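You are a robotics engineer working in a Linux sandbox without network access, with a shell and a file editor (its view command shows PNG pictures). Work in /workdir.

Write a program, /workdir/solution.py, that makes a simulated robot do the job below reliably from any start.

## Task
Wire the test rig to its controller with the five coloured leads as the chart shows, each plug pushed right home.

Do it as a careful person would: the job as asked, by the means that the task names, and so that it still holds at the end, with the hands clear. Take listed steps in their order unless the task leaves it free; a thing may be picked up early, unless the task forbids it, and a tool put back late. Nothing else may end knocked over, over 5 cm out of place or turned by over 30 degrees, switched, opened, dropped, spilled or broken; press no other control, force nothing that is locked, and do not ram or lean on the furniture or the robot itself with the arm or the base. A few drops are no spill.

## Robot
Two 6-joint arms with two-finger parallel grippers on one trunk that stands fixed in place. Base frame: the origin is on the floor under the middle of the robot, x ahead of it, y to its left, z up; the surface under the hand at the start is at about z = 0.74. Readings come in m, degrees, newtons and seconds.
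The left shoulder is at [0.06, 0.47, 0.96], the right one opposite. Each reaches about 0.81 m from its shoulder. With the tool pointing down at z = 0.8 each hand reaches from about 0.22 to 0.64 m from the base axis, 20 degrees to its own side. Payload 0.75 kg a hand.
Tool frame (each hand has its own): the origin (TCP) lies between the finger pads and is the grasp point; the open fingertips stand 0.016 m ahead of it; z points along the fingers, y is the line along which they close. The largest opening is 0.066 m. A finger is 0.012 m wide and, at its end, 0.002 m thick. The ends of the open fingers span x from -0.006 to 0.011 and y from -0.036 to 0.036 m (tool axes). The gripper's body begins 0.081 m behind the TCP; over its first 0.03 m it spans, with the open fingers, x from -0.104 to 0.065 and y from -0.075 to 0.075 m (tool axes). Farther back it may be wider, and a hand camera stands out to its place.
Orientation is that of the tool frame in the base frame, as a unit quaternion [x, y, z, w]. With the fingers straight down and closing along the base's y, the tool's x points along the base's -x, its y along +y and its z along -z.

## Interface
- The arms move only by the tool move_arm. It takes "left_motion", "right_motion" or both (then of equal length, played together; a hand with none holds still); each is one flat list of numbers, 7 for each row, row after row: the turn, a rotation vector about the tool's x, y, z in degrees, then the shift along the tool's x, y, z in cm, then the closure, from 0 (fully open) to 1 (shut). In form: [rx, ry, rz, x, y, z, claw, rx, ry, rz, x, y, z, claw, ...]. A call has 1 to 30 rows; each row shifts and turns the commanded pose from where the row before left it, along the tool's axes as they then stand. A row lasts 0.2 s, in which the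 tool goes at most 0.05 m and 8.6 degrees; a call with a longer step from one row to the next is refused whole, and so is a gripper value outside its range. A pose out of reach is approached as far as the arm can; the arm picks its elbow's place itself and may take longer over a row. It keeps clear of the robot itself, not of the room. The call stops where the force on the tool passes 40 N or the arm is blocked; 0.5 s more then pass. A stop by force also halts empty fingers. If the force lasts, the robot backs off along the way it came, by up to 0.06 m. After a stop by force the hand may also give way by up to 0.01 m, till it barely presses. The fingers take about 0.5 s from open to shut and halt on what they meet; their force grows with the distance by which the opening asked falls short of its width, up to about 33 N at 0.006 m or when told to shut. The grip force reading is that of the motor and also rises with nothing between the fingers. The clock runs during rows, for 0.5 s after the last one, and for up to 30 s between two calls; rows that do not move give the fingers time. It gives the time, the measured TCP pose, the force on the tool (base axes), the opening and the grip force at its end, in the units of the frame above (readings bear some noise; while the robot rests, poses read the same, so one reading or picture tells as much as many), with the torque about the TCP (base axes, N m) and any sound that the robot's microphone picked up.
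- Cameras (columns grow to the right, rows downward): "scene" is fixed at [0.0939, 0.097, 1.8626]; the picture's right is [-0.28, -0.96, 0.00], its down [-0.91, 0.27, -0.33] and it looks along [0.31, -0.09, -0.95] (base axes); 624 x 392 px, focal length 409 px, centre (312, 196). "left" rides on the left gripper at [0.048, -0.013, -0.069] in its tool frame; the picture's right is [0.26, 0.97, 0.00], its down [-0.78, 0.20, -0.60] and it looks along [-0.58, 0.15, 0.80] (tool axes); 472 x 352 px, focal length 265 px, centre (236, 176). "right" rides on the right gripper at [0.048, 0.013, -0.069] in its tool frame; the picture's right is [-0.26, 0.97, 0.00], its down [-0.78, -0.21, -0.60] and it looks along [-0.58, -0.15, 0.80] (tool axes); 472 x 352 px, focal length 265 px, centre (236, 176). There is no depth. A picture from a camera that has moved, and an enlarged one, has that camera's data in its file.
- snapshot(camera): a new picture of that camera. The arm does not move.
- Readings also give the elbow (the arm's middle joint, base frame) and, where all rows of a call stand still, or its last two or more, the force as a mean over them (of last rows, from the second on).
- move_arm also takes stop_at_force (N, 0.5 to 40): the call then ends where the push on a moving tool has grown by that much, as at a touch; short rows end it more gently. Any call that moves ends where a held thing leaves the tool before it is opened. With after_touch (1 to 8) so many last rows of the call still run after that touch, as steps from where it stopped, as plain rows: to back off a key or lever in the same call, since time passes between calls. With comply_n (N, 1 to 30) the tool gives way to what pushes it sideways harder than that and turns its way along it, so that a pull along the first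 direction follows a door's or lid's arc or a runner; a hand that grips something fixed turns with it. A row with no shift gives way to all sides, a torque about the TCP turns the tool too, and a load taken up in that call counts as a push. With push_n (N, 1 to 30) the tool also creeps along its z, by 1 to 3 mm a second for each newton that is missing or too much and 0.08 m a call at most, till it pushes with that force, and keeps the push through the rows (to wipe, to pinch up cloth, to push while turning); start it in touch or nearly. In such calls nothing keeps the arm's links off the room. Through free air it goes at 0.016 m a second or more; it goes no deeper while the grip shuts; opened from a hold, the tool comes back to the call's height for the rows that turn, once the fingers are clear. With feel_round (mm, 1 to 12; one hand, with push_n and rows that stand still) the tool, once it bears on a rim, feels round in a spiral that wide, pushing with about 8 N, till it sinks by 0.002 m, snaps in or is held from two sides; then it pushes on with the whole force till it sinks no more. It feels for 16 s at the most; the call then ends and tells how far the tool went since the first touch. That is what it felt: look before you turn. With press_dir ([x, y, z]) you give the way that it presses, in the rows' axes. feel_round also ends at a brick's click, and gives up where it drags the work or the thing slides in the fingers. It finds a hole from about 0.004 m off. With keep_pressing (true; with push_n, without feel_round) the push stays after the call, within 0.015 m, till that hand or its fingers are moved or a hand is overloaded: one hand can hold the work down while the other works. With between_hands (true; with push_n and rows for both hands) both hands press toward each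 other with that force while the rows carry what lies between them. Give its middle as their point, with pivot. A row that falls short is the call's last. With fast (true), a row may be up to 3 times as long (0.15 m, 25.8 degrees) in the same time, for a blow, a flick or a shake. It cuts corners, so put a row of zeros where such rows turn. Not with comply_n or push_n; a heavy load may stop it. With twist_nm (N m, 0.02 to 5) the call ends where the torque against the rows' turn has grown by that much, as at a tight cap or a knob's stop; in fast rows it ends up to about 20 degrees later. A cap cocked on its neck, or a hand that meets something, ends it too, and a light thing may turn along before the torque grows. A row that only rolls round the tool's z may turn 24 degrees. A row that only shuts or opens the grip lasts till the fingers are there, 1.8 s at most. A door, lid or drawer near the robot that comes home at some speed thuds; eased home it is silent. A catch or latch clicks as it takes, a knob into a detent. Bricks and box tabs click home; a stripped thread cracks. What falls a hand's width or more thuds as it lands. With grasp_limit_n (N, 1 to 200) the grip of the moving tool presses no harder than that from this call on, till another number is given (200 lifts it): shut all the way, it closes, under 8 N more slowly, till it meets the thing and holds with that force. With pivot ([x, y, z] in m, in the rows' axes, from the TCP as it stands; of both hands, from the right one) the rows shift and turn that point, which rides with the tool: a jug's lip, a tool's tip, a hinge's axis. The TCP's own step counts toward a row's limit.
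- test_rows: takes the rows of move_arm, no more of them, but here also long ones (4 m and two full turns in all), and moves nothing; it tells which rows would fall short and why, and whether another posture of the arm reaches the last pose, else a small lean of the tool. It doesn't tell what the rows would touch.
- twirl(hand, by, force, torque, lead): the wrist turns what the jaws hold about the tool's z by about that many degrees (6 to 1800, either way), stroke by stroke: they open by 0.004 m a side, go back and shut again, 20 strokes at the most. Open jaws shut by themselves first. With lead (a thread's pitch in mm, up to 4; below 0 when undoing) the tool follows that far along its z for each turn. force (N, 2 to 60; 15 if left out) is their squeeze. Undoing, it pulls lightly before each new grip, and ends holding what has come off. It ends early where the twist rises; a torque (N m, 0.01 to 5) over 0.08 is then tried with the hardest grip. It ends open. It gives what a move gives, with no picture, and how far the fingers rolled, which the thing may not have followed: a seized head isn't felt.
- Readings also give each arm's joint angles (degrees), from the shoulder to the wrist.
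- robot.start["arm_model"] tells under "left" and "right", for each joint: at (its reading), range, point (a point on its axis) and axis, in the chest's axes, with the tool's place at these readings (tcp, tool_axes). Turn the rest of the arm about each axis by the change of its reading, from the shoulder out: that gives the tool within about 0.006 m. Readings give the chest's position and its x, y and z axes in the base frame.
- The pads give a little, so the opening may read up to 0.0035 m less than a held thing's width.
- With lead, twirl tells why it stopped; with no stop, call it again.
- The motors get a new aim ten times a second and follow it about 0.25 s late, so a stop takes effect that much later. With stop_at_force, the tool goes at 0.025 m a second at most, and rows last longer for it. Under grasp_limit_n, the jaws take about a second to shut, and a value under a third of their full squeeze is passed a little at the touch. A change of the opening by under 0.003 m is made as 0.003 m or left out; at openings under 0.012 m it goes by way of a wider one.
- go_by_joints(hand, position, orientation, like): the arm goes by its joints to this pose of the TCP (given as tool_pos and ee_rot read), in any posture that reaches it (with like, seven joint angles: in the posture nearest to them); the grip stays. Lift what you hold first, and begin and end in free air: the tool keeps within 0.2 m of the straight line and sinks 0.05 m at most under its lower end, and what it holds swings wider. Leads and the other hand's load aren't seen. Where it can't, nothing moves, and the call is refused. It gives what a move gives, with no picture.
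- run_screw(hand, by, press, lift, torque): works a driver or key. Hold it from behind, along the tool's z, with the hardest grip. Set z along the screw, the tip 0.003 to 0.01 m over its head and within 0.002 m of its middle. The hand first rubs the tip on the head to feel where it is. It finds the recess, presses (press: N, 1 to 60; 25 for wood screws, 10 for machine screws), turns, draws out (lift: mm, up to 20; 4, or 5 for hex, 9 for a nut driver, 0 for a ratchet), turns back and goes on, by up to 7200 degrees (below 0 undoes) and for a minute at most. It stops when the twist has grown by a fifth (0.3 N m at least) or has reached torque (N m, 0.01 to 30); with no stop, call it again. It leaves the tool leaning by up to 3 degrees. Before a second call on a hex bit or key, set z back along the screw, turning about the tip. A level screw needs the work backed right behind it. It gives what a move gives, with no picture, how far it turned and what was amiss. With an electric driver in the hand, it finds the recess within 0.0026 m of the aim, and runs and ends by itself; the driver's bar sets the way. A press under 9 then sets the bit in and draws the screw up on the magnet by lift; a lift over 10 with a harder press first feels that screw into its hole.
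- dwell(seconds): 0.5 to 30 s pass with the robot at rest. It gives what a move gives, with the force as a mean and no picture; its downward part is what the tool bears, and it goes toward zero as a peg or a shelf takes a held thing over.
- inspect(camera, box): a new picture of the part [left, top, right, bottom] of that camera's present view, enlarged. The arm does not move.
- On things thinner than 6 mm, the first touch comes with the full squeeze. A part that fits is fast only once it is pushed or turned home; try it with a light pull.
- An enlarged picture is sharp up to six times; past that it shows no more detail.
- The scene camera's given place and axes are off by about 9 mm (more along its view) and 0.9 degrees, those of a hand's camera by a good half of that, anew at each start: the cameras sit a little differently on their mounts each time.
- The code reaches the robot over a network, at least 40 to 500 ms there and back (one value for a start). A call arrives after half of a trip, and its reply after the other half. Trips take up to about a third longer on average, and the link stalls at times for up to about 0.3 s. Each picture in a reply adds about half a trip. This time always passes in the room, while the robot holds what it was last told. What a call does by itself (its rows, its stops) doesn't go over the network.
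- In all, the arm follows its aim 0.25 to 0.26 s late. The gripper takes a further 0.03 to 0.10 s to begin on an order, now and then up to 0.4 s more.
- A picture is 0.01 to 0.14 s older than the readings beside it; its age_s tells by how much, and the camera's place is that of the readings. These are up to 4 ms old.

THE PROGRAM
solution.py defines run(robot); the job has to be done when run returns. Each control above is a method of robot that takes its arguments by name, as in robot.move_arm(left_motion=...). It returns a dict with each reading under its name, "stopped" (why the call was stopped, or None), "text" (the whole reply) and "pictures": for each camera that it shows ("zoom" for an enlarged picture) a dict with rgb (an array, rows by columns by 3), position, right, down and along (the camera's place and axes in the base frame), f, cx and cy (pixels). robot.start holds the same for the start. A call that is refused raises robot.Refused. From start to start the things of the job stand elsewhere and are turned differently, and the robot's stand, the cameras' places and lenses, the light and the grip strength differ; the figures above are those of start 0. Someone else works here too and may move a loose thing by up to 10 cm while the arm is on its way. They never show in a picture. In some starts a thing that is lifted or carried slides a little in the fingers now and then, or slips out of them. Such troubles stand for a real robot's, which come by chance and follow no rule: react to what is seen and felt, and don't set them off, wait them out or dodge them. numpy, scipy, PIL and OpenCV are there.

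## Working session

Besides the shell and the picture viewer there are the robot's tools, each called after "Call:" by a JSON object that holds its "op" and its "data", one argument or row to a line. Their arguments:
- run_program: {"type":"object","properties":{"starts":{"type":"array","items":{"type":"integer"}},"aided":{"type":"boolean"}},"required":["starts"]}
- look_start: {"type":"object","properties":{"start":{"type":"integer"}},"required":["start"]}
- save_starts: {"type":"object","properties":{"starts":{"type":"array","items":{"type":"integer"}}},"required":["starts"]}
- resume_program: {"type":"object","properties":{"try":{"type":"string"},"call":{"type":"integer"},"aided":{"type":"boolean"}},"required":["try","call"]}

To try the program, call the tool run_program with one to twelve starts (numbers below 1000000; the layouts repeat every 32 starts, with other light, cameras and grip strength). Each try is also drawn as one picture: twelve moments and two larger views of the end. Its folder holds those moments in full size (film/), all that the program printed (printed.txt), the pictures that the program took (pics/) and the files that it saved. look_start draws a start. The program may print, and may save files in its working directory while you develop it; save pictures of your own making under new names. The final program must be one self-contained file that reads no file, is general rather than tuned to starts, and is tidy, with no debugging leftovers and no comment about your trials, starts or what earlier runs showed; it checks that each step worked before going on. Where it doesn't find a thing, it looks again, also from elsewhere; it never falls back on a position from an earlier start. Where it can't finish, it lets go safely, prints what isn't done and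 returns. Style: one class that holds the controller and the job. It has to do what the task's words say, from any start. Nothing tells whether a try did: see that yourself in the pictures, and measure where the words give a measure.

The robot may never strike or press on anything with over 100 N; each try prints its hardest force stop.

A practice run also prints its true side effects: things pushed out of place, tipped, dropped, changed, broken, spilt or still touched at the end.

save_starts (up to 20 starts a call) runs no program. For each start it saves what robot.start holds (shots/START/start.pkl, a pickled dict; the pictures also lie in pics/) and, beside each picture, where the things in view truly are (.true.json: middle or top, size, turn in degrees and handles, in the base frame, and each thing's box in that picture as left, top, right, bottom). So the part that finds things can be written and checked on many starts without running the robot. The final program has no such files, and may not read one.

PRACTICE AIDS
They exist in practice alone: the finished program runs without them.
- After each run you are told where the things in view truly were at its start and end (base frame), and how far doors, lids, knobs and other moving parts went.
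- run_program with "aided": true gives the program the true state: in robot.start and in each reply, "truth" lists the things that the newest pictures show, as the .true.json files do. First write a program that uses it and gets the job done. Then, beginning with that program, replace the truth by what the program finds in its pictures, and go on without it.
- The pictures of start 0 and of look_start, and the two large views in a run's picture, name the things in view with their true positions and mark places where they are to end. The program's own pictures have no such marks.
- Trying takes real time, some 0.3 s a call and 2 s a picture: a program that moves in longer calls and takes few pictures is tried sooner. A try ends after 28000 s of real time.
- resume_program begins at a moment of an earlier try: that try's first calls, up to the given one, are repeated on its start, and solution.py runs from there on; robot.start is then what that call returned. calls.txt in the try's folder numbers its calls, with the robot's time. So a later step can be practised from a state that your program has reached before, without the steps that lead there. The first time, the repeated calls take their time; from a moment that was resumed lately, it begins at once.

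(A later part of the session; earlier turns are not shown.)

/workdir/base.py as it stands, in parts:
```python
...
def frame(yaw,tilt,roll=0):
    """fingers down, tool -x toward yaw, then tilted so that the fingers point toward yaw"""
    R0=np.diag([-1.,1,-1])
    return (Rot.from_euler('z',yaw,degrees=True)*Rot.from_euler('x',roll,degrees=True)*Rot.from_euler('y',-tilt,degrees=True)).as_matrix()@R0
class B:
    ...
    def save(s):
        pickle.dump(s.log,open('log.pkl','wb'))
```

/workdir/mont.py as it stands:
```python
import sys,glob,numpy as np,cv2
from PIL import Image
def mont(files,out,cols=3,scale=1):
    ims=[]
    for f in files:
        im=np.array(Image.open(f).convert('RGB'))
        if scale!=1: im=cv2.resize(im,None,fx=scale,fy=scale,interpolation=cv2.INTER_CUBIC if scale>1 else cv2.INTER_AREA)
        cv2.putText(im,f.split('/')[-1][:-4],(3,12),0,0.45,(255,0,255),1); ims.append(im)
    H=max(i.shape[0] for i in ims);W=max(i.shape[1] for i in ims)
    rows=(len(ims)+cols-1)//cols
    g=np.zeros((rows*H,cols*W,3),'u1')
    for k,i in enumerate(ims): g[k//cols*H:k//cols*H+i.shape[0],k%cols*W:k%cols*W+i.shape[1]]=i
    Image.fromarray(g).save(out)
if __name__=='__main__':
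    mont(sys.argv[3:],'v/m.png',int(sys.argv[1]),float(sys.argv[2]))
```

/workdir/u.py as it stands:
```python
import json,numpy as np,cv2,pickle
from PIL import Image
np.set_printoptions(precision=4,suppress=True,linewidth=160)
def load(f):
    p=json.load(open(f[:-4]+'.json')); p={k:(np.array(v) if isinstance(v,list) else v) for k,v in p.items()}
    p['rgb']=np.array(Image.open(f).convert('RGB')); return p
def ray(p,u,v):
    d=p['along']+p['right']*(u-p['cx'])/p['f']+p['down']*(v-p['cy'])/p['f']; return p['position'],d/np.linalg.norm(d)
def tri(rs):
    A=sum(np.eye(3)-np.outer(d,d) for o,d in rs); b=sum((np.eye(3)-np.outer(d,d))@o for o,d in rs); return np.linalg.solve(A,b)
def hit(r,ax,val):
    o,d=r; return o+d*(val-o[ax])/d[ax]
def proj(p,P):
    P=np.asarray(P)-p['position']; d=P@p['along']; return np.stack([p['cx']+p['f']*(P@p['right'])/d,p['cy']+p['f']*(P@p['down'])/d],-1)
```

View /workdir/v/m.png

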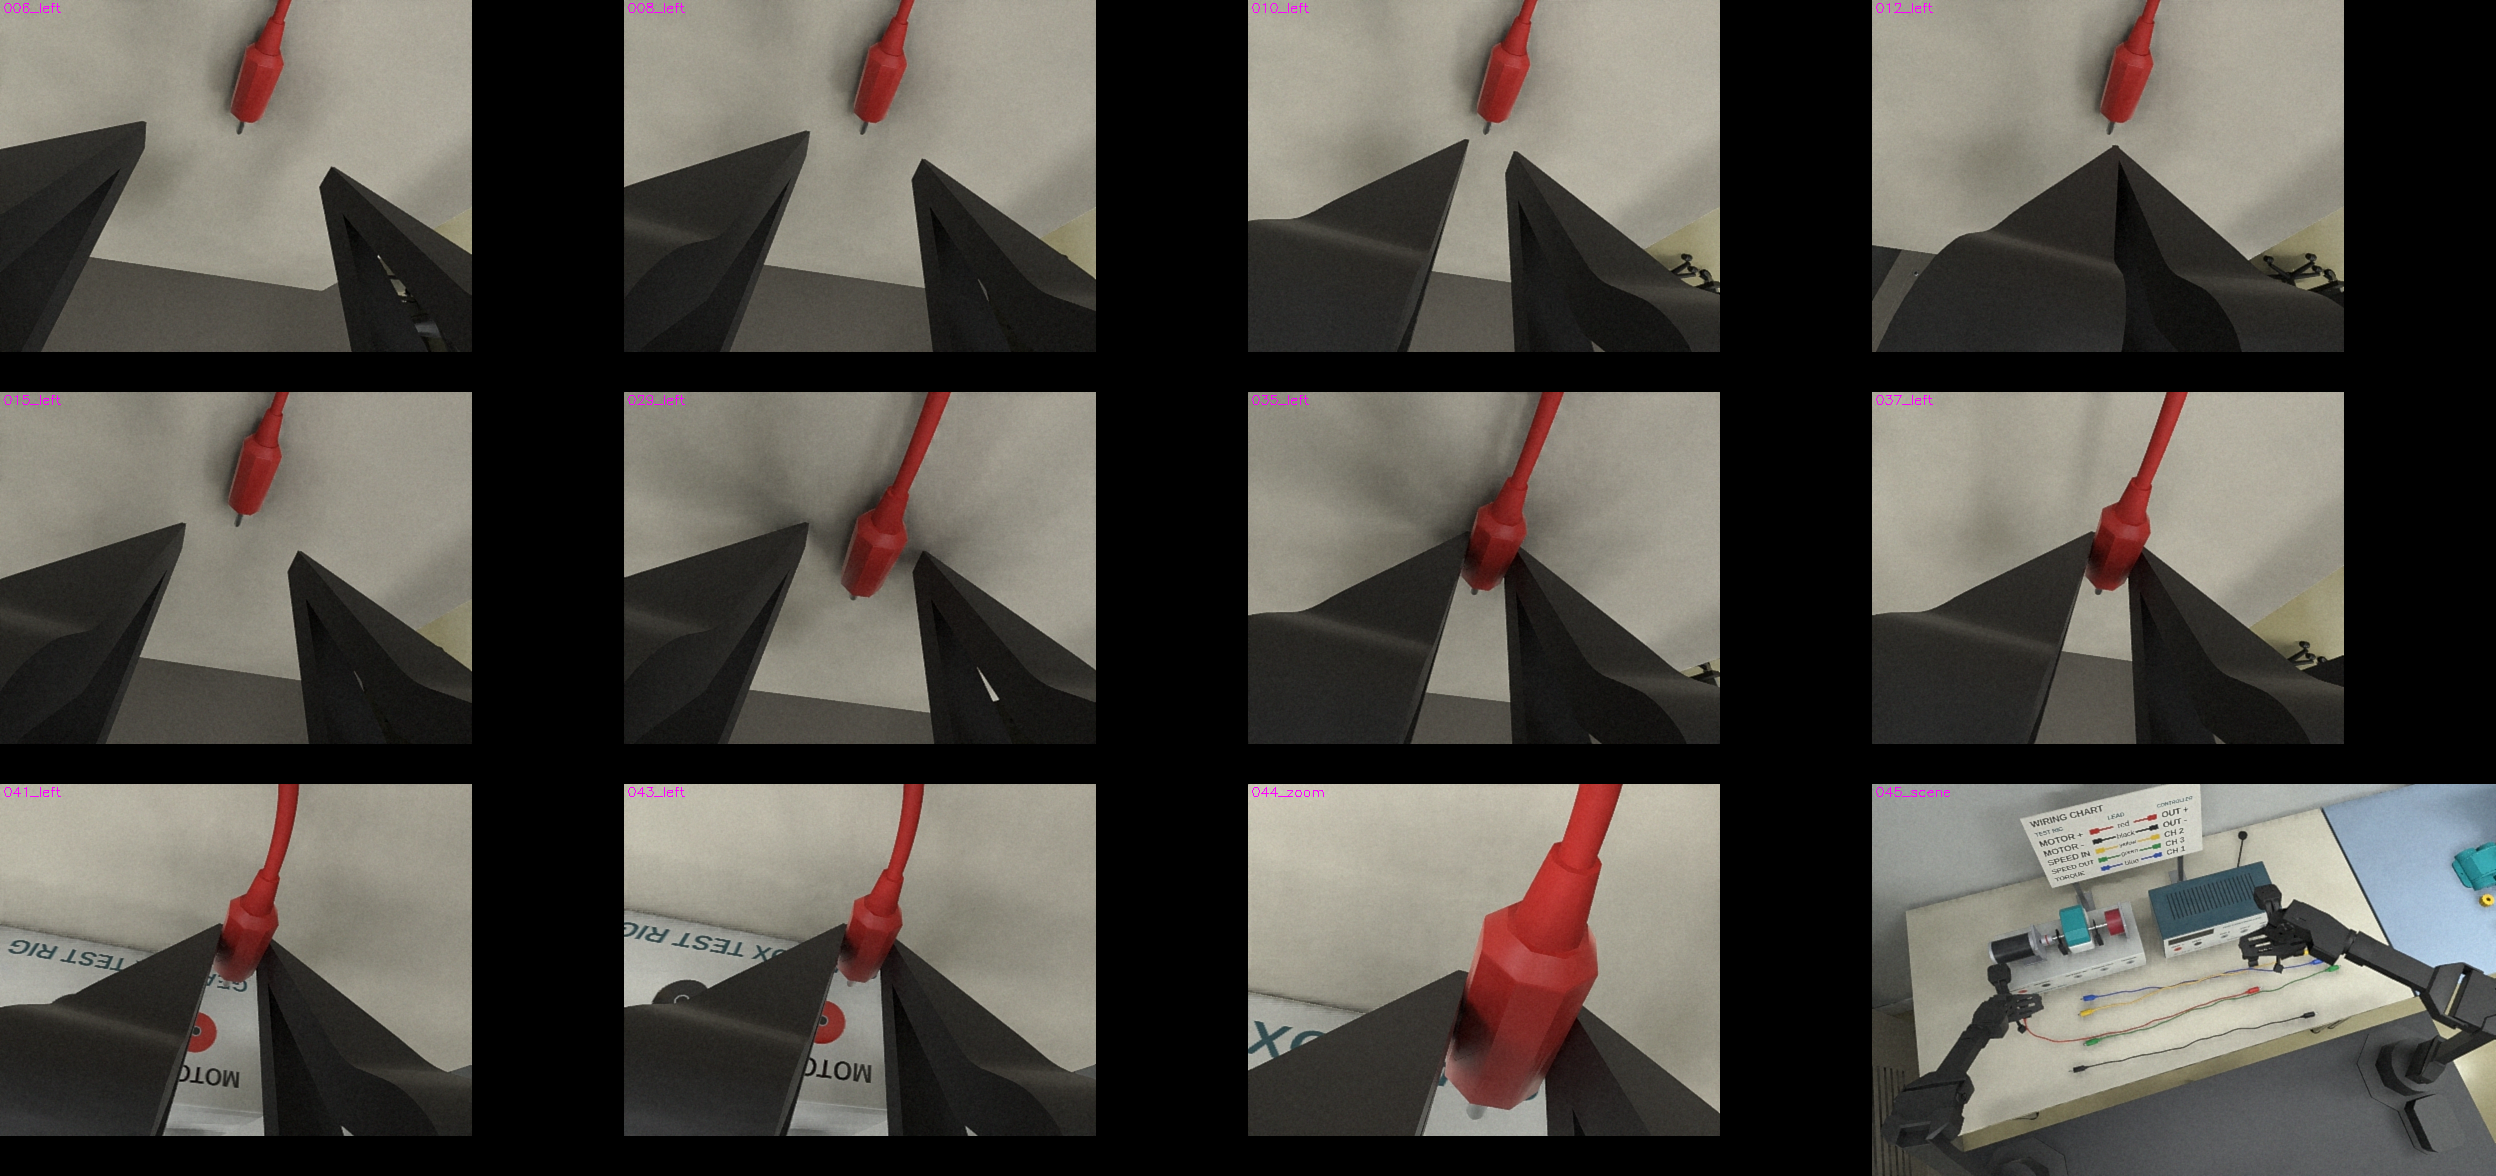

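```bash
cd /workdir; head -22 runs/005_start0/printed.txt; python3 - <<'E'
import pickle
L=pickle.load(open('runs/005_start0/log.pkl','rb'))
for t,r in L:
    if r['stopped']: print(r['stopped'])
E
```

```text
go left [0.4  0.35 0.9 ] err mm [-0.1 -4.7  0.9] rot [-0.7  0.4 -0.5] F [6.1, -3.5, 2.1] None t 2.2 []
go left [0.4   0.448 0.8  ] err mm [3.  0.  5.2] rot [-0.1 -0.9  0.4] F [3.2, -1.0, 4.4] None t 4.3 []
go left [0.4   0.448 0.8  ] err mm [ 0.4  1.3 -0.1] rot [-0.2 -0.3 -0.2] F [2.5, -1.2, 5.1] None t 5.1 []
0 0.066 0.2
0.4 0.04 0.0
0.75 0.0161 0.1
1 0.0 25.8
0.4 0.04 0.0
go left [0.4   0.447 0.775] err mm [-1.5  1.2 -1. ] rot [0.2 0.3 0.2] F [-1.6, 1.8, 3.4] None t 12.3 []
[0.398, 0.4478, 0.7706] [-0.695, 0.707, 0.096, 0.093] [-2.48, 1.5, 4.65] [0.05, 0.18, 0.08]
[0.3985, 0.4479, 0.7682] [-0.694, 0.707, 0.096, 0.093] [-2.39, 1.02, 4.71] [0.1, 0.22, 0.15]
[0.3986, 0.4475, 0.7647] [-0.694, 0.708, 0.095, 0.093] [-1.35, -0.27, 4.57] [0.06, 0.26, 0.08]
[0.399, 0.4476, 0.7623] [-0.694, 0.708, 0.095, 0.093] [-0.96, -0.18, 4.65] [0.1, 0.21, 0.11]
[0.3981, 0.448, 0.7593] [-0.694, 0.708, 0.096, 0.092] [-4.28, 0.52, 4.92] [0.09, 0.2, 0.12]
[0.3983, 0.4478, 0.7572] [-0.695, 0.707, 0.095, 0.093] [-3.38, 0.86, 6.86] [0.04, 0.13, 0.08]
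[0.3987, 0.4479, 0.757] [-0.695, 0.707, 0.095, 0.094] [-6.69, 0.47, 14.11] [-0.04, 0.03, 0.06]
[0.3988, 0.4479, 0.7568] [-0.695, 0.706, 0.095, 0.094] [-11.41, 0.25, 23.69] [-0.16, 0.29, 0.1]
[0.3989, 0.4481, 0.7567] [-0.695, 0.706, 0.095, 0.096] [-13.64, 0.0, 31.33] [-0.07, 0.65, 0.16]
[0.3993, 0.4478, 0.757] [-0.693, 0.708, 0.095, 0.096] [-12.75, -1.38, 37.07] [-0.17, 0.15, -0.07]
[0.399, 0.4477, 0.7572] [-0.692, 0.709, 0.095, 0.096] [1.67, -1.13, -0.52] [-0.12, -0.15, -0.08]
[0.3979, 0.4476, 0.7575] [-0.692, 0.709, 0.097, 0.094] [4.32, -1.27, -6.85] [-0.12, -0.26, -0.11]
[0.3976, 0.4479, 0.7599] [-0.692, 0.709, 0.098, 0.093] [6.55, -1.92, -7.97] [-0.12, -0.25, -0.12]
stopped in row 3 (left hand): the force on the tool passed its limit at 40 N (the readings are from after the stop); the commanded pose is now the measured one
```

```bash
cd /workdir; cat > kin.py <<'E'
import numpy as np,pickle
from scipy.spatial.transform import Rotation as Rot
from base import frame
IDX=[0,1,3,4,5,6]
class Kin:
    def __init__(s,start,h):
        m=start['arm_model'][h]; s.q0=np.radians(np.array(m['at'])[IDX]); s.ax=np.array(m['axis'])[IDX]; s.ax/=np.linalg.norm(s.ax,axis=1)[:,None]
        c=np.array(start['chest position']); s.pt=np.array(m['point'])[IDX]+c; s.tcp=np.array(m['tcp'])+c
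        s.R0=Rot.from_matrix(np.array(m['tool_axes']).T).as_matrix(); s.lim=np.radians(np.array(m['range'])[IDX])
    def fk(s,q):
        R=np.eye(3);t=np.zeros(3);A=[];P=[]
        for i in range(6):
            A.append(R@s.ax[i]);P.append(R@s.pt[i]+t)
            r=Rot.from_rotvec(s.ax[i]*(q[i]-s.q0[i])).as_matrix()
            t=t+R@(s.pt[i]-r@s.pt[i]);R=R@r
        p=R@s.tcp+t;A=np.array(A);P=np.array(P)
        J=np.vstack([np.cross(A,p-P).T,A.T])
        return p,R@s.R0,J,P
    def ik(s,p,R,q=None,n=30):
        q=s.q0.copy() if q is None else q.copy()
        for _ in range(n):
            a,A,J,_p=s.fk(q); e=np.r_[p-a,Rot.from_matrix(R@A.T).as_rotvec()]
            if np.abs(e).max()<1e-6: break
            d=np.linalg.solve(J.T@J+1e-6*np.eye(6),J.T@e); q+=d*min(1,0.3/np.abs(d).max())
        return q,np.abs(e).max()
if __name__=='__main__':
    st=pickle.load(open('shots/0/start.pkl','rb'))
    for h,sg in (('left',1),('right',-1)):
        k=Kin(st,h); print(h,k.fk(k.q0)[1],Rot.from_quat(st[h+'_ee_rot']).as_matrix())
        def show(p,y,t):
            q,e=k.ik(np.array(p),frame(y,t)); print(p,y,t,np.degrees(q).round(0),'BAD' if e>1e-4 or (q<k.lim[:,0]).any() or (q>k.lim[:,1]).any() else '')
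        for p in [(0.02,0.17,1.0),(0.0,0.2,1.0)]: show((p[0],p[1]*sg,p[2]),0,0)
        for x in (0.21,0.52):
            for y in (0.15,0.35,0.47,0.56): show((x,y*sg,0.757),90*sg,20)
        for x in (0.48,0.59):
            for y in ((0.05,0.25,0.47) if sg>0 else (0.04,-0.15,-0.33)): show((x,y,0.80),0,20)
        for y in (0.1,0.25): show((0.38,y*sg,0.9),0,45)
E
python3 kin.py
```

```text
left [[-1.      0.0007 -0.0075]
 [ 0.0006  0.9999  0.0107]
 [ 0.0075  0.0107 -0.9999]] [[-1.      0.     -0.008 ]
 [-0.      1.      0.01  ]
 [ 0.008   0.01   -0.9999]]
(0.02, 0.17, 1.0) 0 0 [ 98.  -9. 112.   0.  77.  97.] 
(0.0, 0.2, 1.0) 0 0 [102. -14. 117.   0.  77. 102.] 
(0.21, 0.15, 0.757) 90 20 [ 69.  35. 104.  -8.  60. 164.] 
(0.21, 0.35, 0.757) 90 20 [ 51.  17. 144. -21.  36. 160.] 
(0.21, 0.47, 0.757) 90 20 [ 24.  12. 160. -48.  25. 161.] 
(0.21, 0.56, 0.757) 90 20 [ -8.  11. 162. -80.  20. 160.] 
(0.52, 0.15, 0.757) 90 20 [ 40.  74.  24. -15.  95. 130.] BAD
(0.52, 0.35, 0.757) 90 20 [ 22.  46.  81. -21.  62. 123.] 
(0.52, 0.47, 0.757) 90 20 [  8.  41.  91. -25.  54. 114.] 
(0.52, 0.56, 0.757) 90 20 [ -3.  41.  92. -27.  49. 105.] 
(0.48, 0.05, 0.8) 0 20 [ 50.  51.  61. -18.  56.  59.] 
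(0.48, 0.25, 0.8) 0 20 [ 32.  29. 104. -20.  31.  48.] 
(0.48, 0.47, 0.8) 0 20 [  0.  21. 120.  -0.  19.  -0.] 
(0.59, 0.05, 0.8) 0 20 [ 42.  72.  21. -13.  73.  44.] BAD
(0.59, 0.25, 0.8) 0 20 [ 25.  44.  76. -12.  43.  33.] 
(0.59, 0.47, 0.8) 0 20 [ 0. 36. 92. -0. 33. -0.] 
(0.38, 0.1, 0.9) 0 45 [ 64.  22. 104. -58.  49. 102.] 
(0.38, 0.25, 0.9) 0 45 [ 51.   3. 133. -73.  35. 110.] 
right [[-1.     -0.0014 -0.0092]
 [-0.0013  1.     -0.0093]
 [ 0.0092 -0.0092 -0.9999]] [[-1.     -0.002  -0.008 ]
 [-0.002   1.     -0.008 ]
 [ 0.008  -0.008  -0.9999]]
(0.02, -0.17, 1.0) 0 0 [ 98.  -9. 112.   0.  77.  97.] 
(0.0, -0.2, 1.0) 0 0 [102. -14. 117.   0.  77. 102.] 
(0.21, -0.15, 0.757) -90 20 [ 69.  35. 104.  -8.  60. 164.] 
(0.21, -0.35, 0.757) -90 20 [ 51.  17. 144. -21.  36. 160.] 
(0.21, -0.47, 0.757) -90 20 [ 24.  12. 160. -48.  25. 161.] 
(0.21, -0.56, 0.757) -90 20 [ -8.  11. 162. -80.  20. 160.] 
(0.52, -0.15, 0.757) -90 20 [ 40.  74.  24. -15.  95. 130.] BAD
(0.52, -0.35, 0.757) -90 20 [ 22.  46.  81. -21.  62. 123.] 
(0.52, -0.47, 0.757) -90 20 [  8.  41.  91. -25.  54. 114.] 
(0.52, -0.56, 0.757) -90 20 [ -3.  41.  92. -27.  49. 105.] 
(0.48, 0.04, 0.8) 0 20 [ 55.  84.  -5. -16.  89.  54.] BAD
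(0.48, -0.15, 0.8) 0 20 [ 42.  38.  88. -20.  42.  56.] 
(0.48, -0.33, 0.8) 0 20 [ 22.  24. 114. -18.  25.  36.] 
(0.59, 0.04, 0.8) 0 20 [ 48.  72.  20. -13.  75.  49.] BAD
(0.59, -0.15, 0.8) 0 20 [ 35.  54.  55. -14.  55.  41.] 
(0.59, -0.33, 0.8) 0 20 [17. 39. 85. -9. 37. 23.] 
(0.38, -0.1, 0.9) 0 45 [ 64.  22. 104. -58.  49. 102.] 
(0.38, -0.25, 0.9) 0 45 [ 51.   3. 133. -73.  35. 110.] 
```

```bash
cd /workdir; cat base.py > solution.py; cat >> solution.py <<'E'
import io,contextlib
def run(robot):
    b=B(robot); pics=[]
    def go(h,p,R):
        with contextlib.redirect_stdout(io.StringIO()): r=b.go(h,p,R)
        if r['stopped']: print(h,p,r['stopped'])
    def pic(tag,h,box=None):
        r=robot.snapshot(camera=h) if box is None else robot.inspect(camera=h,box=box)
        pics.append(dict(tag=tag,cam=h,pic=list(r['pictures'].values())[0],st={k:v for k,v in b.st.items() if k not in('pictures','truth','text')},truth=r.get('truth')))
        return r
    go('left',[0.2,0.2,1.03],frame(0,0)); go('right',[0.2,-0.2,1.03],frame(0,0))
    go('left',[0.02,0.17,1.03],frame(0,0)); go('right',[0.02,-0.17,1.03],frame(0,0))
    r=pic('scene','scene'); c=r['pictures']['scene']; truth=r['truth']
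    for y in (0.33,-0.3):
        P=np.array([0.45,y,0.75])-c['position']; d=P@c['along']; u=c['cx']+c['f']*P@c['right']/d; v=c['cy']+c['f']*P@c['down']/d
        u=float(np.clip(u,156,468)); v=float(np.clip(v,98,294))
        pic('tile','scene',[int(u-156),int(v-98),int(u+156),int(v+98)])
    for h,sg,y0 in (('left',1,0.24),('right',-1,-0.15)):
        go(h,[0.25,0.2*sg,1.0],frame(0,0))
        go(h,[0.33,y0,0.92],frame(0,45)); pic('over',h)
        go(h,[0.40,y0,0.90],frame(0,40)); pic('over',h)
        for dy in (-0.07,0.0,0.12):
            go(h,[0.42,y0+dy*sg,0.86],frame(0,25)); pic('near',h)
        for name in ('black plug','yellow plug'):
            t=[t for t in truth if t['name']==name and t['centre'][1]*sg>0]
            if t:
                x,y,z=t[0]['centre']; go(h,[min(x,0.42),y,0.86],frame(45*sg,20)); go(h,[min(x,0.42),y-0.01*sg,0.81],frame(90*sg,20)); pic('plug',h)
        go(h,[0.3,0.3*sg,0.95],frame(0,0))
        go(h,[0.02,0.17*sg,1.03],frame(0,0))
    pickle.dump(dict(start={k:v for k,v in robot.start.items()},pics=pics),open('data.pkl','wb'))
E
```

```text
(no output)
```

Call:
{"op": "run_program", "data": {
  "starts": [0,14],
  "aided": true
}}

```text
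start 0: the program ran to its end; ended at 58 s after 45 calls; force stops 0; side effects: none; picture: runs/006_start0/film.png
truly, at the start (base frame, m): red lead middle [0.388, 0.094, 0.743]; red plug middle [0.4, 0.445, 0.748], turned -1.0 degrees; red plug middle [0.376, -0.256, 0.748], turned -1.0 degrees; black lead middle [0.284, -0.011, 0.743]; black plug middle [0.303, 0.315, 0.748], turned -2.0 degrees; black plug middle [0.265, -0.337, 0.748], turned -2.0 degrees; yellow lead middle [0.448, -0.063, 0.745]; yellow plug middle [0.45, 0.261, 0.748], turned 2.0 degrees; yellow plug middle [0.445, -0.387, 0.748], turned 179.0 degrees; green lead middle [0.367, -0.096, 0.743]; green plug middle [0.363, 0.264, 0.748], turned 2.0 degrees; green plug middle [0.374, -0.456, 0.748], turned 2.0 degrees; blue lead middle [0.451, -0.089, 0.743]; blue plug middle [0.49, 0.245, 0.748], turned -6.0 degrees; blue plug middle [0.407, -0.421, 0.748], turned 177.0 degrees
truly, at the end (base frame, m): red lead middle [0.388, 0.094, 0.743]; red plug middle [0.4, 0.445, 0.748], turned -1.0 degrees; red plug middle [0.376, -0.256, 0.748], turned -1.0 degrees; black lead middle [0.284, -0.011, 0.743]; black plug middle [0.303, 0.315, 0.748], turned -2.0 degrees; black plug middle [0.265, -0.337, 0.748], turned -2.0 degrees; yellow lead middle [0.448, -0.063, 0.745]; yellow plug middle [0.45, 0.261, 0.748], turned 2.0 degrees; yellow plug middle [0.445, -0.387, 0.748], turned 179.0 degrees; green lead middle [0.367, -0.096, 0.743]; green plug middle [0.363, 0.264, 0.748], turned 2.0 degrees; green plug middle [0.374, -0.456, 0.748], turned 2.0 degrees; blue lead middle [0.451, -0.089, 0.743]; blue plug middle [0.49, 0.245, 0.748], turned -6.0 degrees; blue plug middle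 [0.407, -0.421, 0.748], turned 177.0 degrees

start 14: the program ran to its end; ended at 69 s after 45 calls; force stops 0; side effects: none; picture: runs/006_start14/film.png
truly, at the start (base frame, m): red lead middle [0.442, 0.071, 0.744]; red plug middle [0.415, 0.42, 0.748], turned 4.0 degrees; red plug middle [0.467, -0.279, 0.748], turned 3.0 degrees; black lead middle [0.282, -0.159, 0.743]; black plug middle [0.231, 0.163, 0.748], turned 10.0 degrees; black plug middle [0.334, -0.48, 0.748], turned 10.0 degrees; yellow lead middle [0.442, -0.143, 0.743]; yellow plug middle [0.463, 0.179, 0.748], turned 0.0 degrees; yellow plug middle [0.429, -0.464, 0.748], turned -1.0 degrees; green lead middle [0.31, -0.044, 0.743]; green plug middle [0.327, 0.316, 0.748], turned -2.0 degrees; green plug middle [0.295, -0.403, 0.748], turned 1.0 degrees; blue lead middle [0.402, -0.067, 0.743]; blue plug middle [0.44, 0.267, 0.748], turned -7.0 degrees; blue plug middle [0.365, -0.402, 0.748], turned -5.0 degrees
truly, at the end (base frame, m): red lead middle [0.442, 0.071, 0.744]; red plug middle [0.415, 0.42, 0.748], turned 4.0 degrees; red plug middle [0.467, -0.279, 0.748], turned 3.0 degrees; black lead middle [0.282, -0.159, 0.743]; black plug middle [0.231, 0.163, 0.748], turned 10.0 degrees; black plug middle [0.334, -0.48, 0.748], turned 10.0 degrees; yellow lead middle [0.442, -0.143, 0.743]; yellow plug middle [0.463, 0.179, 0.748], turned 0.0 degrees; yellow plug middle [0.429, -0.464, 0.748], turned -1.0 degrees; green lead middle [0.31, -0.044, 0.743]; green plug middle [0.327, 0.316, 0.748], turned -2.0 degrees; green plug middle [0.295, -0.403, 0.748], turned 1.0 degrees; blue lead middle [0.402, -0.067, 0.743]; blue plug middle [0.44, 0.267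, 0.748], turned -7.0 degrees; blue plug middle [0.365, -0.402, 0.748], turned -5.0 degrees
```

```bash
cd /workdir; ls runs; python3 mont.py 4 0.8 $(ls runs/*_start14/pics/*.png | grep -v 000_)
```

```text
002_start1
004_start0
005_start0
006_start0
006_start14
```

View /workdir/v/m.png

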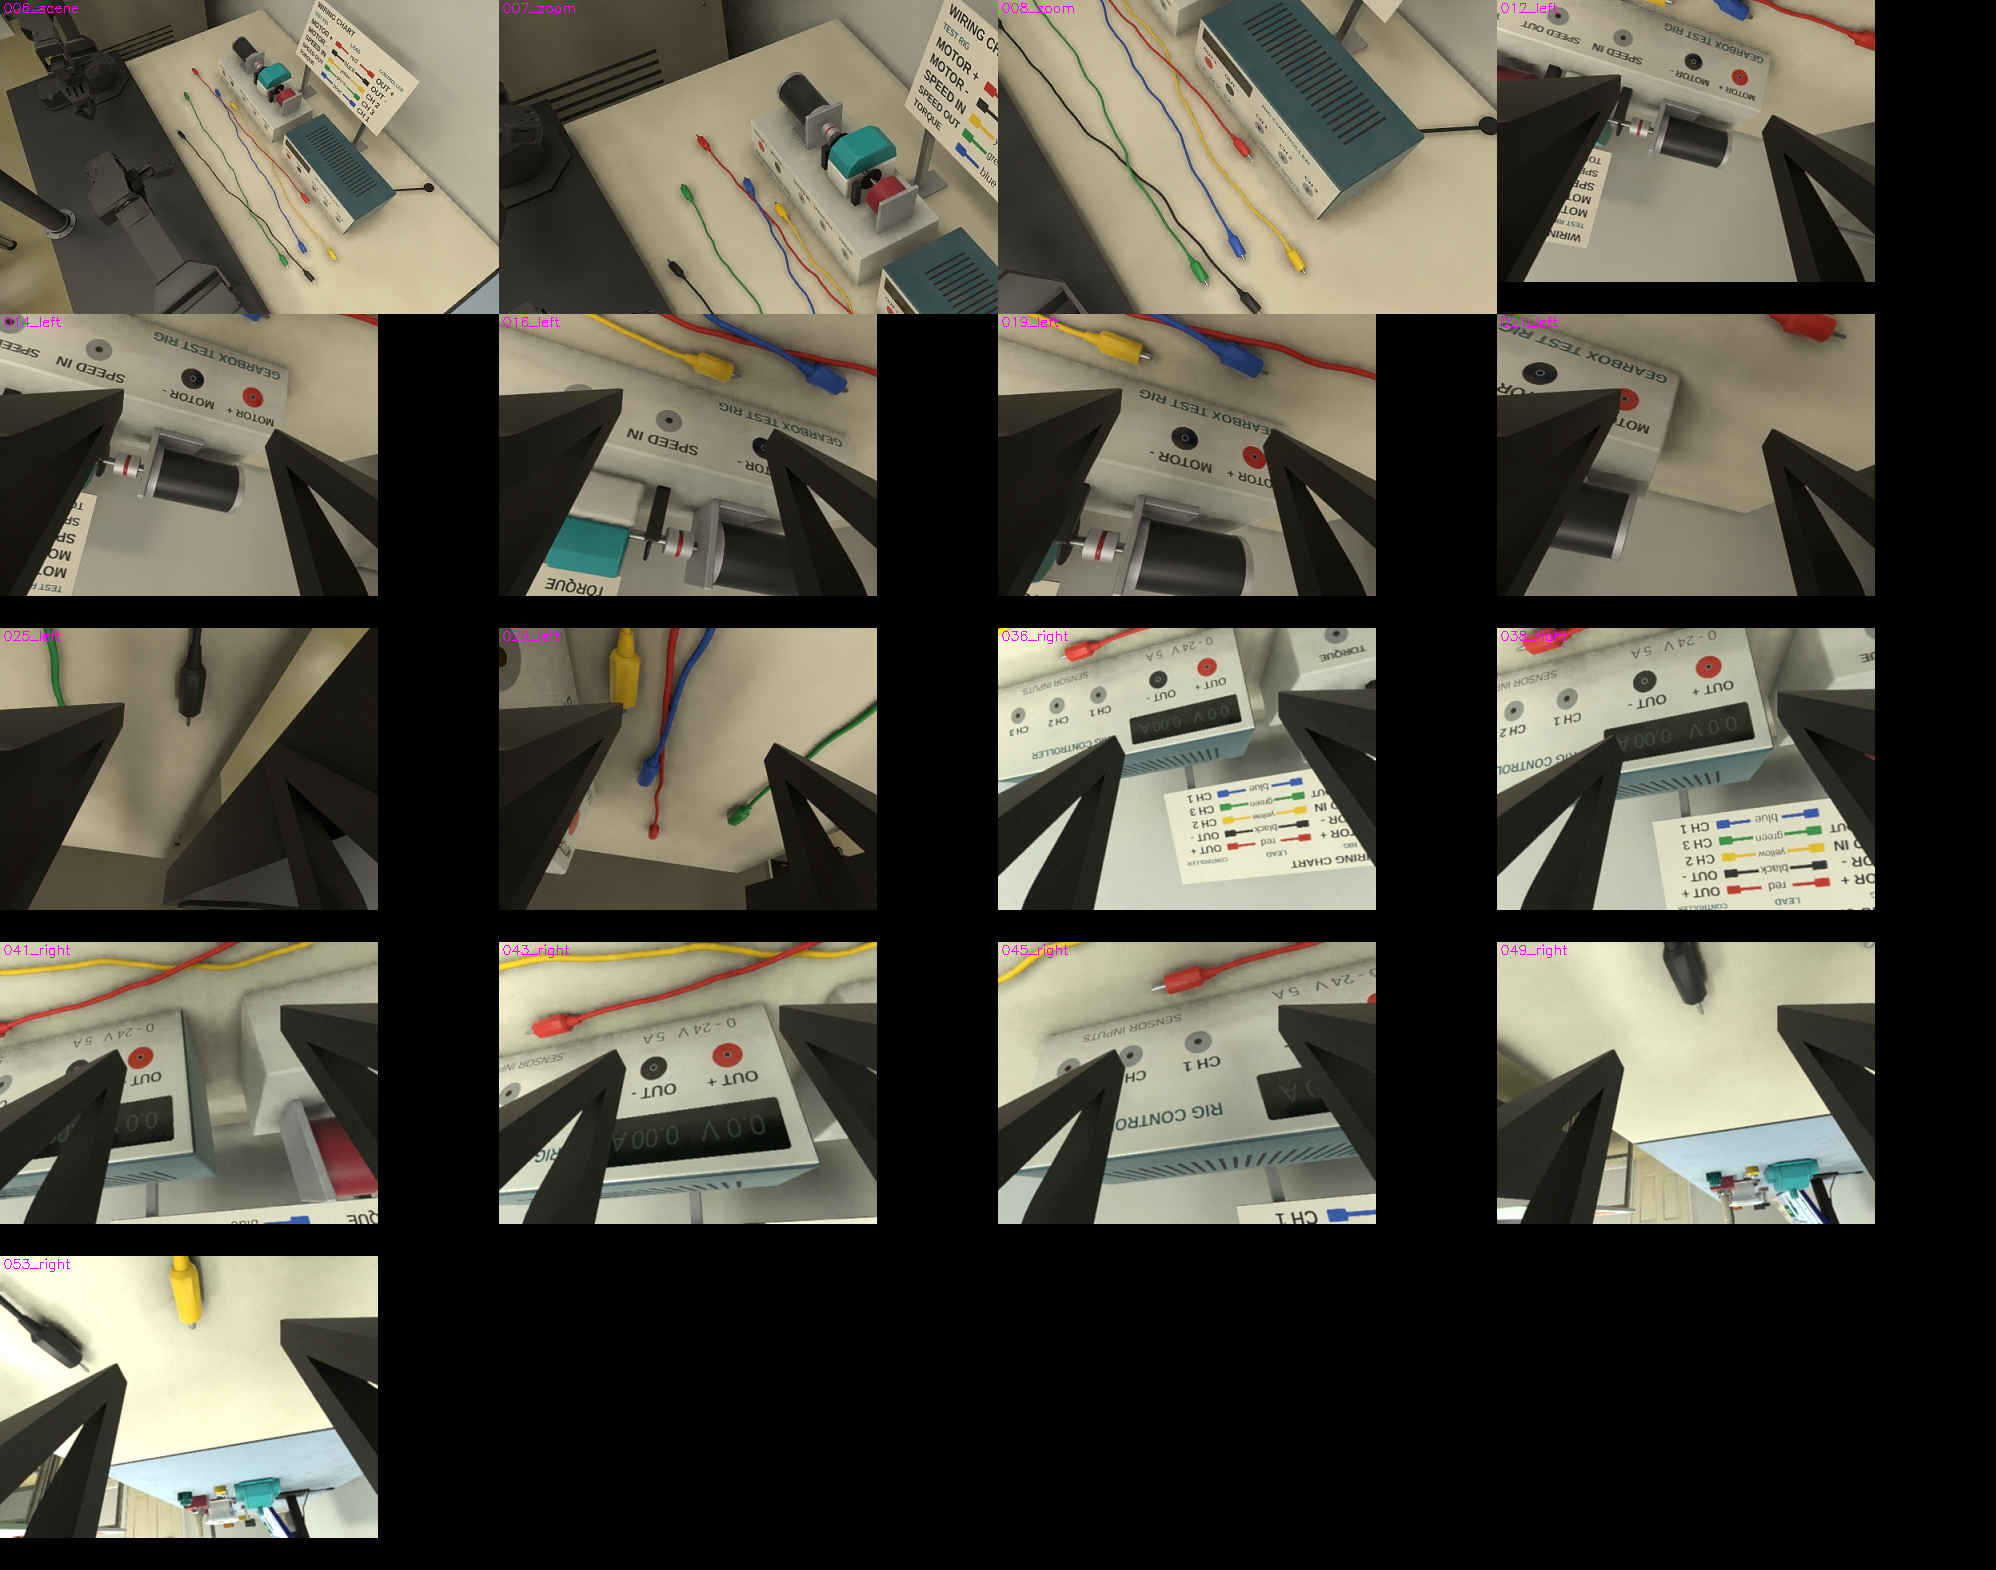

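```bash
cd /workdir; python3 mont.py 2 1.6 runs/006_start14/pics/007_zoom.png runs/006_start14/pics/008_zoom.png $(ls runs/006_start0/pics/*zoom.png)
```

```text
(no output)
```

View /workdir/v/m.png

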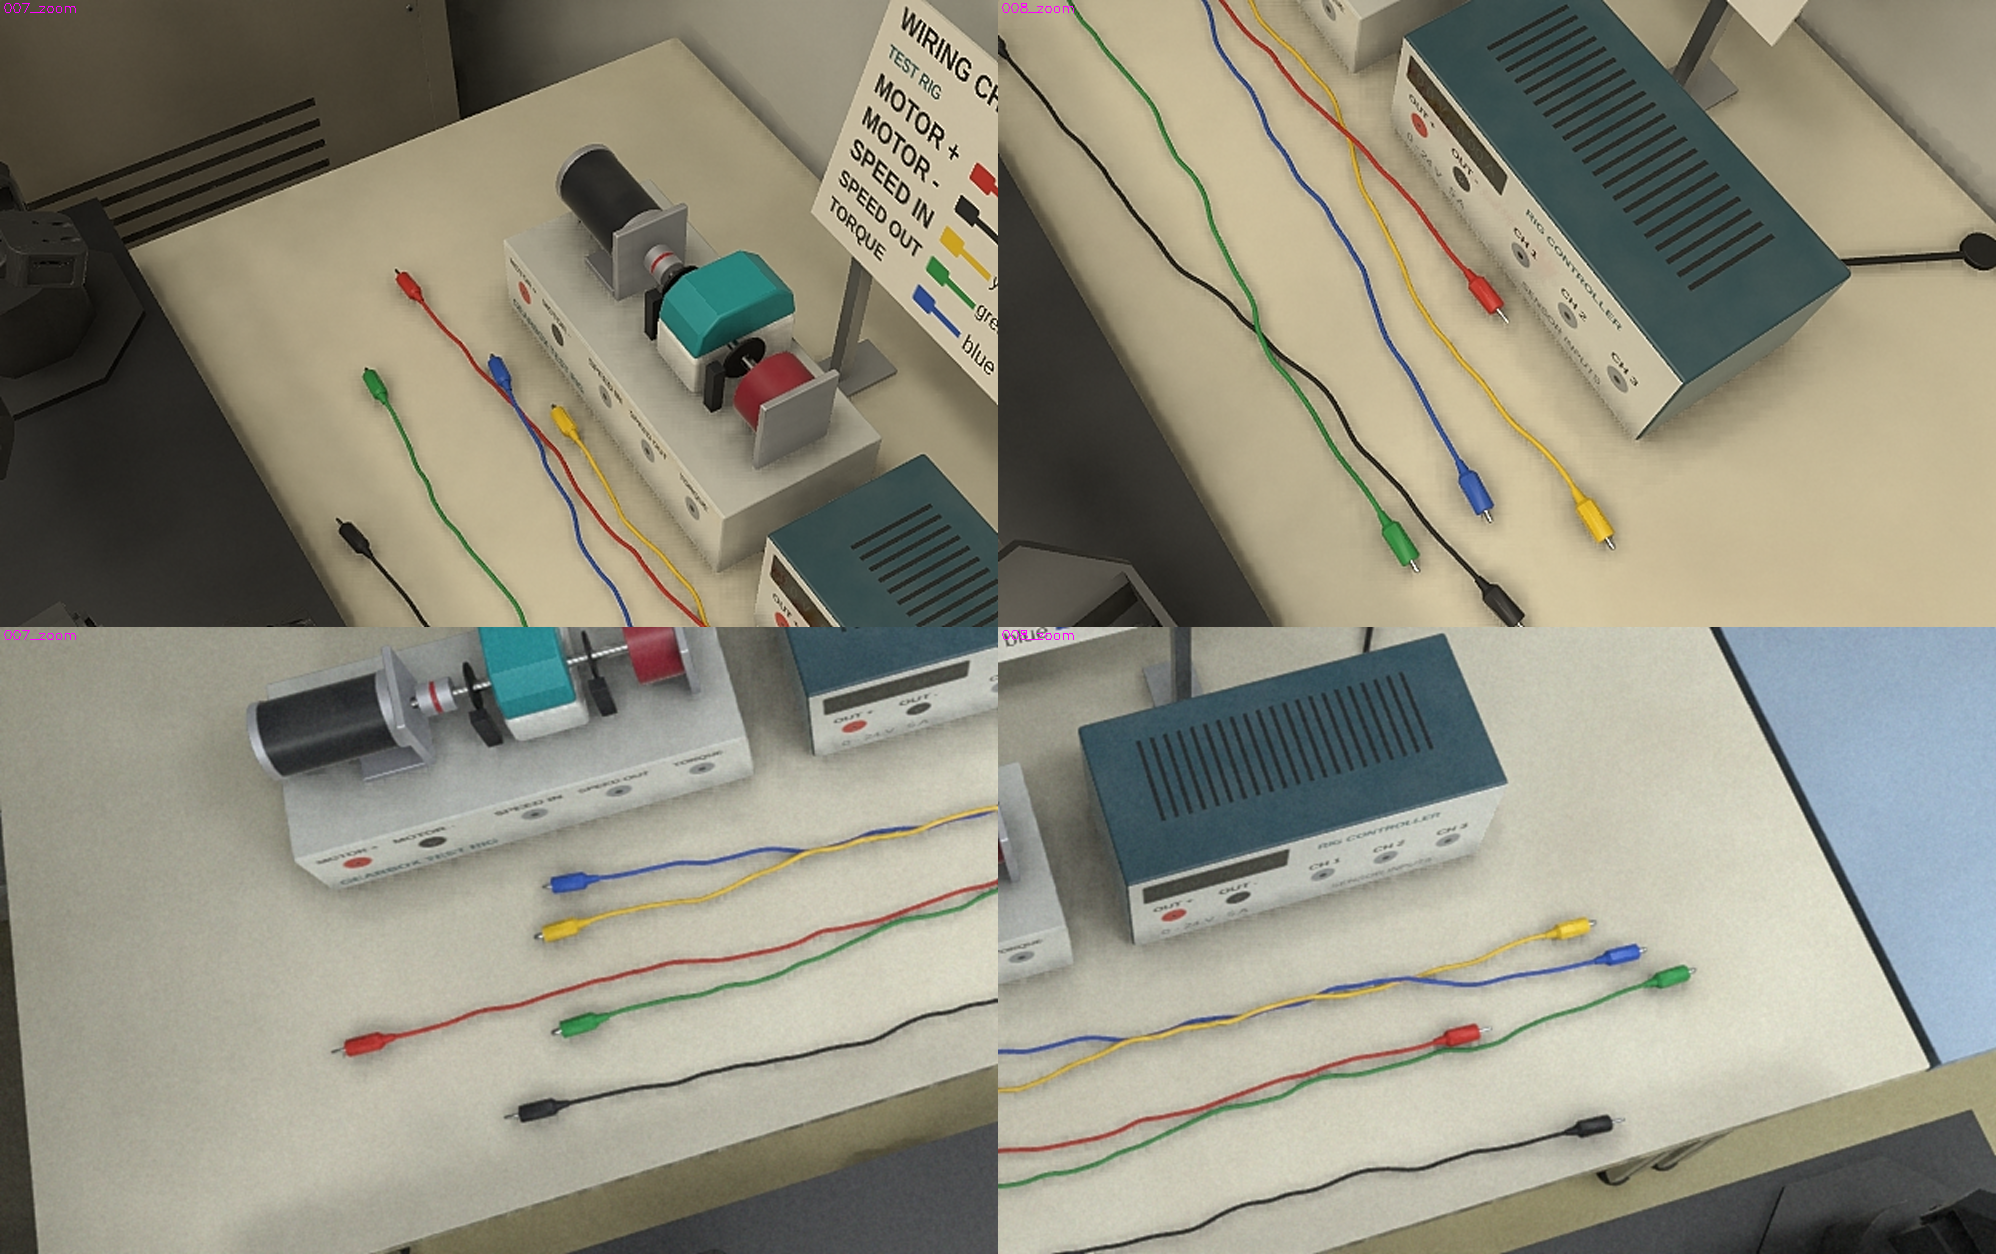

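```bash
cd /workdir; python3 - <<'E'
from u import *
from scipy.optimize import least_squares
from scipy.spatial.transform import Rotation as Rot
S=1.6
V={('14',0):load('runs/006_start14/pics/007_zoom.png'),('14',1):load('runs/006_start14/pics/008_zoom.png'),('0',0):load('runs/006_start0/pics/007_zoom.png'),('0',1):load('runs/006_start0/pics/008_zoom.png')}
def px(s,u,v):
    k=int(u>998); return (s,k),np.array([(u-998*k)/S,(v-(627 if s=='0' else 0))/S])
names='cw cd ch zs c0 c1 c2 c3 c4 rl rr rh rd r0 r1 r2 r3 r4 rx zr'.split()
x0=dict(cw=.33,cd=.15,ch=.13,zs=.05,c0=-.04,c1=-.1,c2=-.18,c3=-.24,c4=-.3,rl=.46,rr=.06,rh=.08,rd=.15,r0=.43,r1=.37,r2=.27,r3=.2,r4=.12,rx=0,zr=.05)
def pts(m):
    return dict(cbl=(0,0,0),cbr=(0,-m['cw'],0),ctl=(0,0,m['ch']),ctr=(0,-m['cw'],m['ch']),ckl=(m['cd'],0,m['ch']),ckr=(m['cd'],-m['cw'],m['ch']),
      **{f'c{i}':(0,m[f'c{i}'],m['zs']) for i in range(5)},**{f'r{i}':(m['rx'],m[f'r{i}'],m['zr']) for i in range(5)},
      rbl=(m['rx'],m['rl'],0),rtl=(m['rx'],m['rl'],m['rh']),rbr=(m['rx'],m['rr'],0),rtr=(m['rx'],m['rr'],m['rh']),rkr=(m['rx']+m['rd'],m['rr'],m['rh']))
O={'14':dict(ctl=(1404,39),cbl=(1393,113),ctr=(1684,384),cbr=(1637,438),ckr=(1850,270),ckl=(923,454),c0=(1419,125),c1=(1461,179),c2=(1520,254),c3=(1567,315),c4=(1617,379),r0=(524,292),r1=(557,334),r2=(604,396),r3=(647,451),r4=(692,508),rtl=(504,241),rbl=(505,303),rtr=(723,515),rbr=(717,571),rkr=(881,438)),
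'0':dict(ctl=(1128,886),cbl=(1134,944),ctr=(1507,783),cbr=(1477,849),ckr=(1445,633),ckl=(1079,728),c0=(1174,915),c1=(1238,897),c2=(1323,875),c3=(1385,857),c4=(1447,840),r0=(357,862),r1=(433,842),r2=(534,813),r3=(618,791),r4=(702,768),rtl=(294,857),rbl=(331,891),rtr=(747,735),rbr=(751,776))}
PL={'14':[((408,284),(.415,.42)),((1487,296),(.467,-.279)),((353,536),(.231,.163)),((1502,602),(.334,-.48)),((564,421),(.463,.179)),((1595,520),(.429,-.464)),((374,384),(.327,.316)),((1400,544),(.295,-.403)),((499,372),(.44,.267)),((1476,494),(.365,-.402))],
'0':[((364,1044),(.4,.445)),((1462,1035),(.376,-.256)),((537,1110),(.303,.315)),((1595,1127),(.265,-.337)),((562,929),(.45,.261)),((1571,929),(.445,-.387)),((579,1025),(.363,.264)),((1669,976),(.374,-.456)),((570,882),(.49,.245)),((1622,955),(.407,-.421))]}
def res(x):
    m=dict(zip(names,x)); P=pts(m); r=[]
    for j,s in enumerate(('14','0')):
        a=x[len(names)+9*j:][:9]; R=Rot.from_rotvec(a[3:6]).as_matrix()
        def pr(k,X):
            p=dict(V[k]); p['position']=p['position']+a[6:9]
            for n in('right','down','along'): p[n]=R@p[n]
            return proj(p,X)
        for n,uv in O[s].items():
            k,uv=px(s,*uv); r+=list(pr(k,Rot.from_euler('z',a[2]).apply(P[n])+[a[0],a[1],.74])-uv)
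        for uv,xy in PL[s]:
            k,uv=px(s,*uv); r+=list((pr(k,[*xy,.748])-uv)*.7)
        r+=list(a[3:6]/.01)+list(a[6:9]/.007)
    return np.array(r)
o=least_squares(res,[x0[n] for n in names]+[.5,-.1,0,0,0,0,0,0,0]+[.54,0,0,0,0,0,0,0,0])
print(dict(zip(names,o.x.round(4)))); print(o.x[len(names):].reshape(2,9)); print(o.fun.std(),np.abs(o.fun).max())
E
```

```text
{'cw': np.float64(0.3399), 'cd': np.float64(0.1592), 'ch': np.float64(0.126), 'zs': np.float64(0.0407), 'c0': np.float64(-0.0384), 'c1': np.float64(-0.099), 'c2': np.float64(-0.1795), 'c3': np.float64(-0.2401), 'c4': np.float64(-0.3011), 'rl': np.float64(0.4457), 'rr': np.float64(0.0577), 'rh': np.float64(0.0846), 'rd': np.float64(0.1682), 'r0': np.float64(0.4079), 'r1': np.float64(0.3423), 'r2': np.float64(0.2528), 'r3': np.float64(0.1775), 'r4': np.float64(0.1017), 'rx': np.float64(-0.0016), 'zr': np.float64(0.045)}
[[ 0.4994 -0.0929  0.0036  0.0035 -0.0094 -0.0183  0.0033  0.008  -0.0107]
 [ 0.5489  0.0039  0.0008 -0.0093 -0.0029 -0.0068 -0.0018 -0.0039 -0.001 ]]
0.7483463199239949 2.326444170876414
```

```bash
cd /workdir; python3 - <<'E'
from u import *
D='runs/005_start0/pics/'
ims=[]
for n in ('006','008','010','012'):
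    im=load(D+n+'_left.png')['rgb'].astype('f4')/255
    im=(np.clip(im*2,0,1)**0.7*255).astype('u1')
    im=cv2.resize(im,None,fx=2,fy=2,interpolation=cv2.INTER_CUBIC)[200:]
    ims.append(im)
Image.fromarray(np.vstack([np.hstack(ims[:2]),np.hstack(ims[2:])])).save('v/m.png')
E
```

```text
(no output)
```

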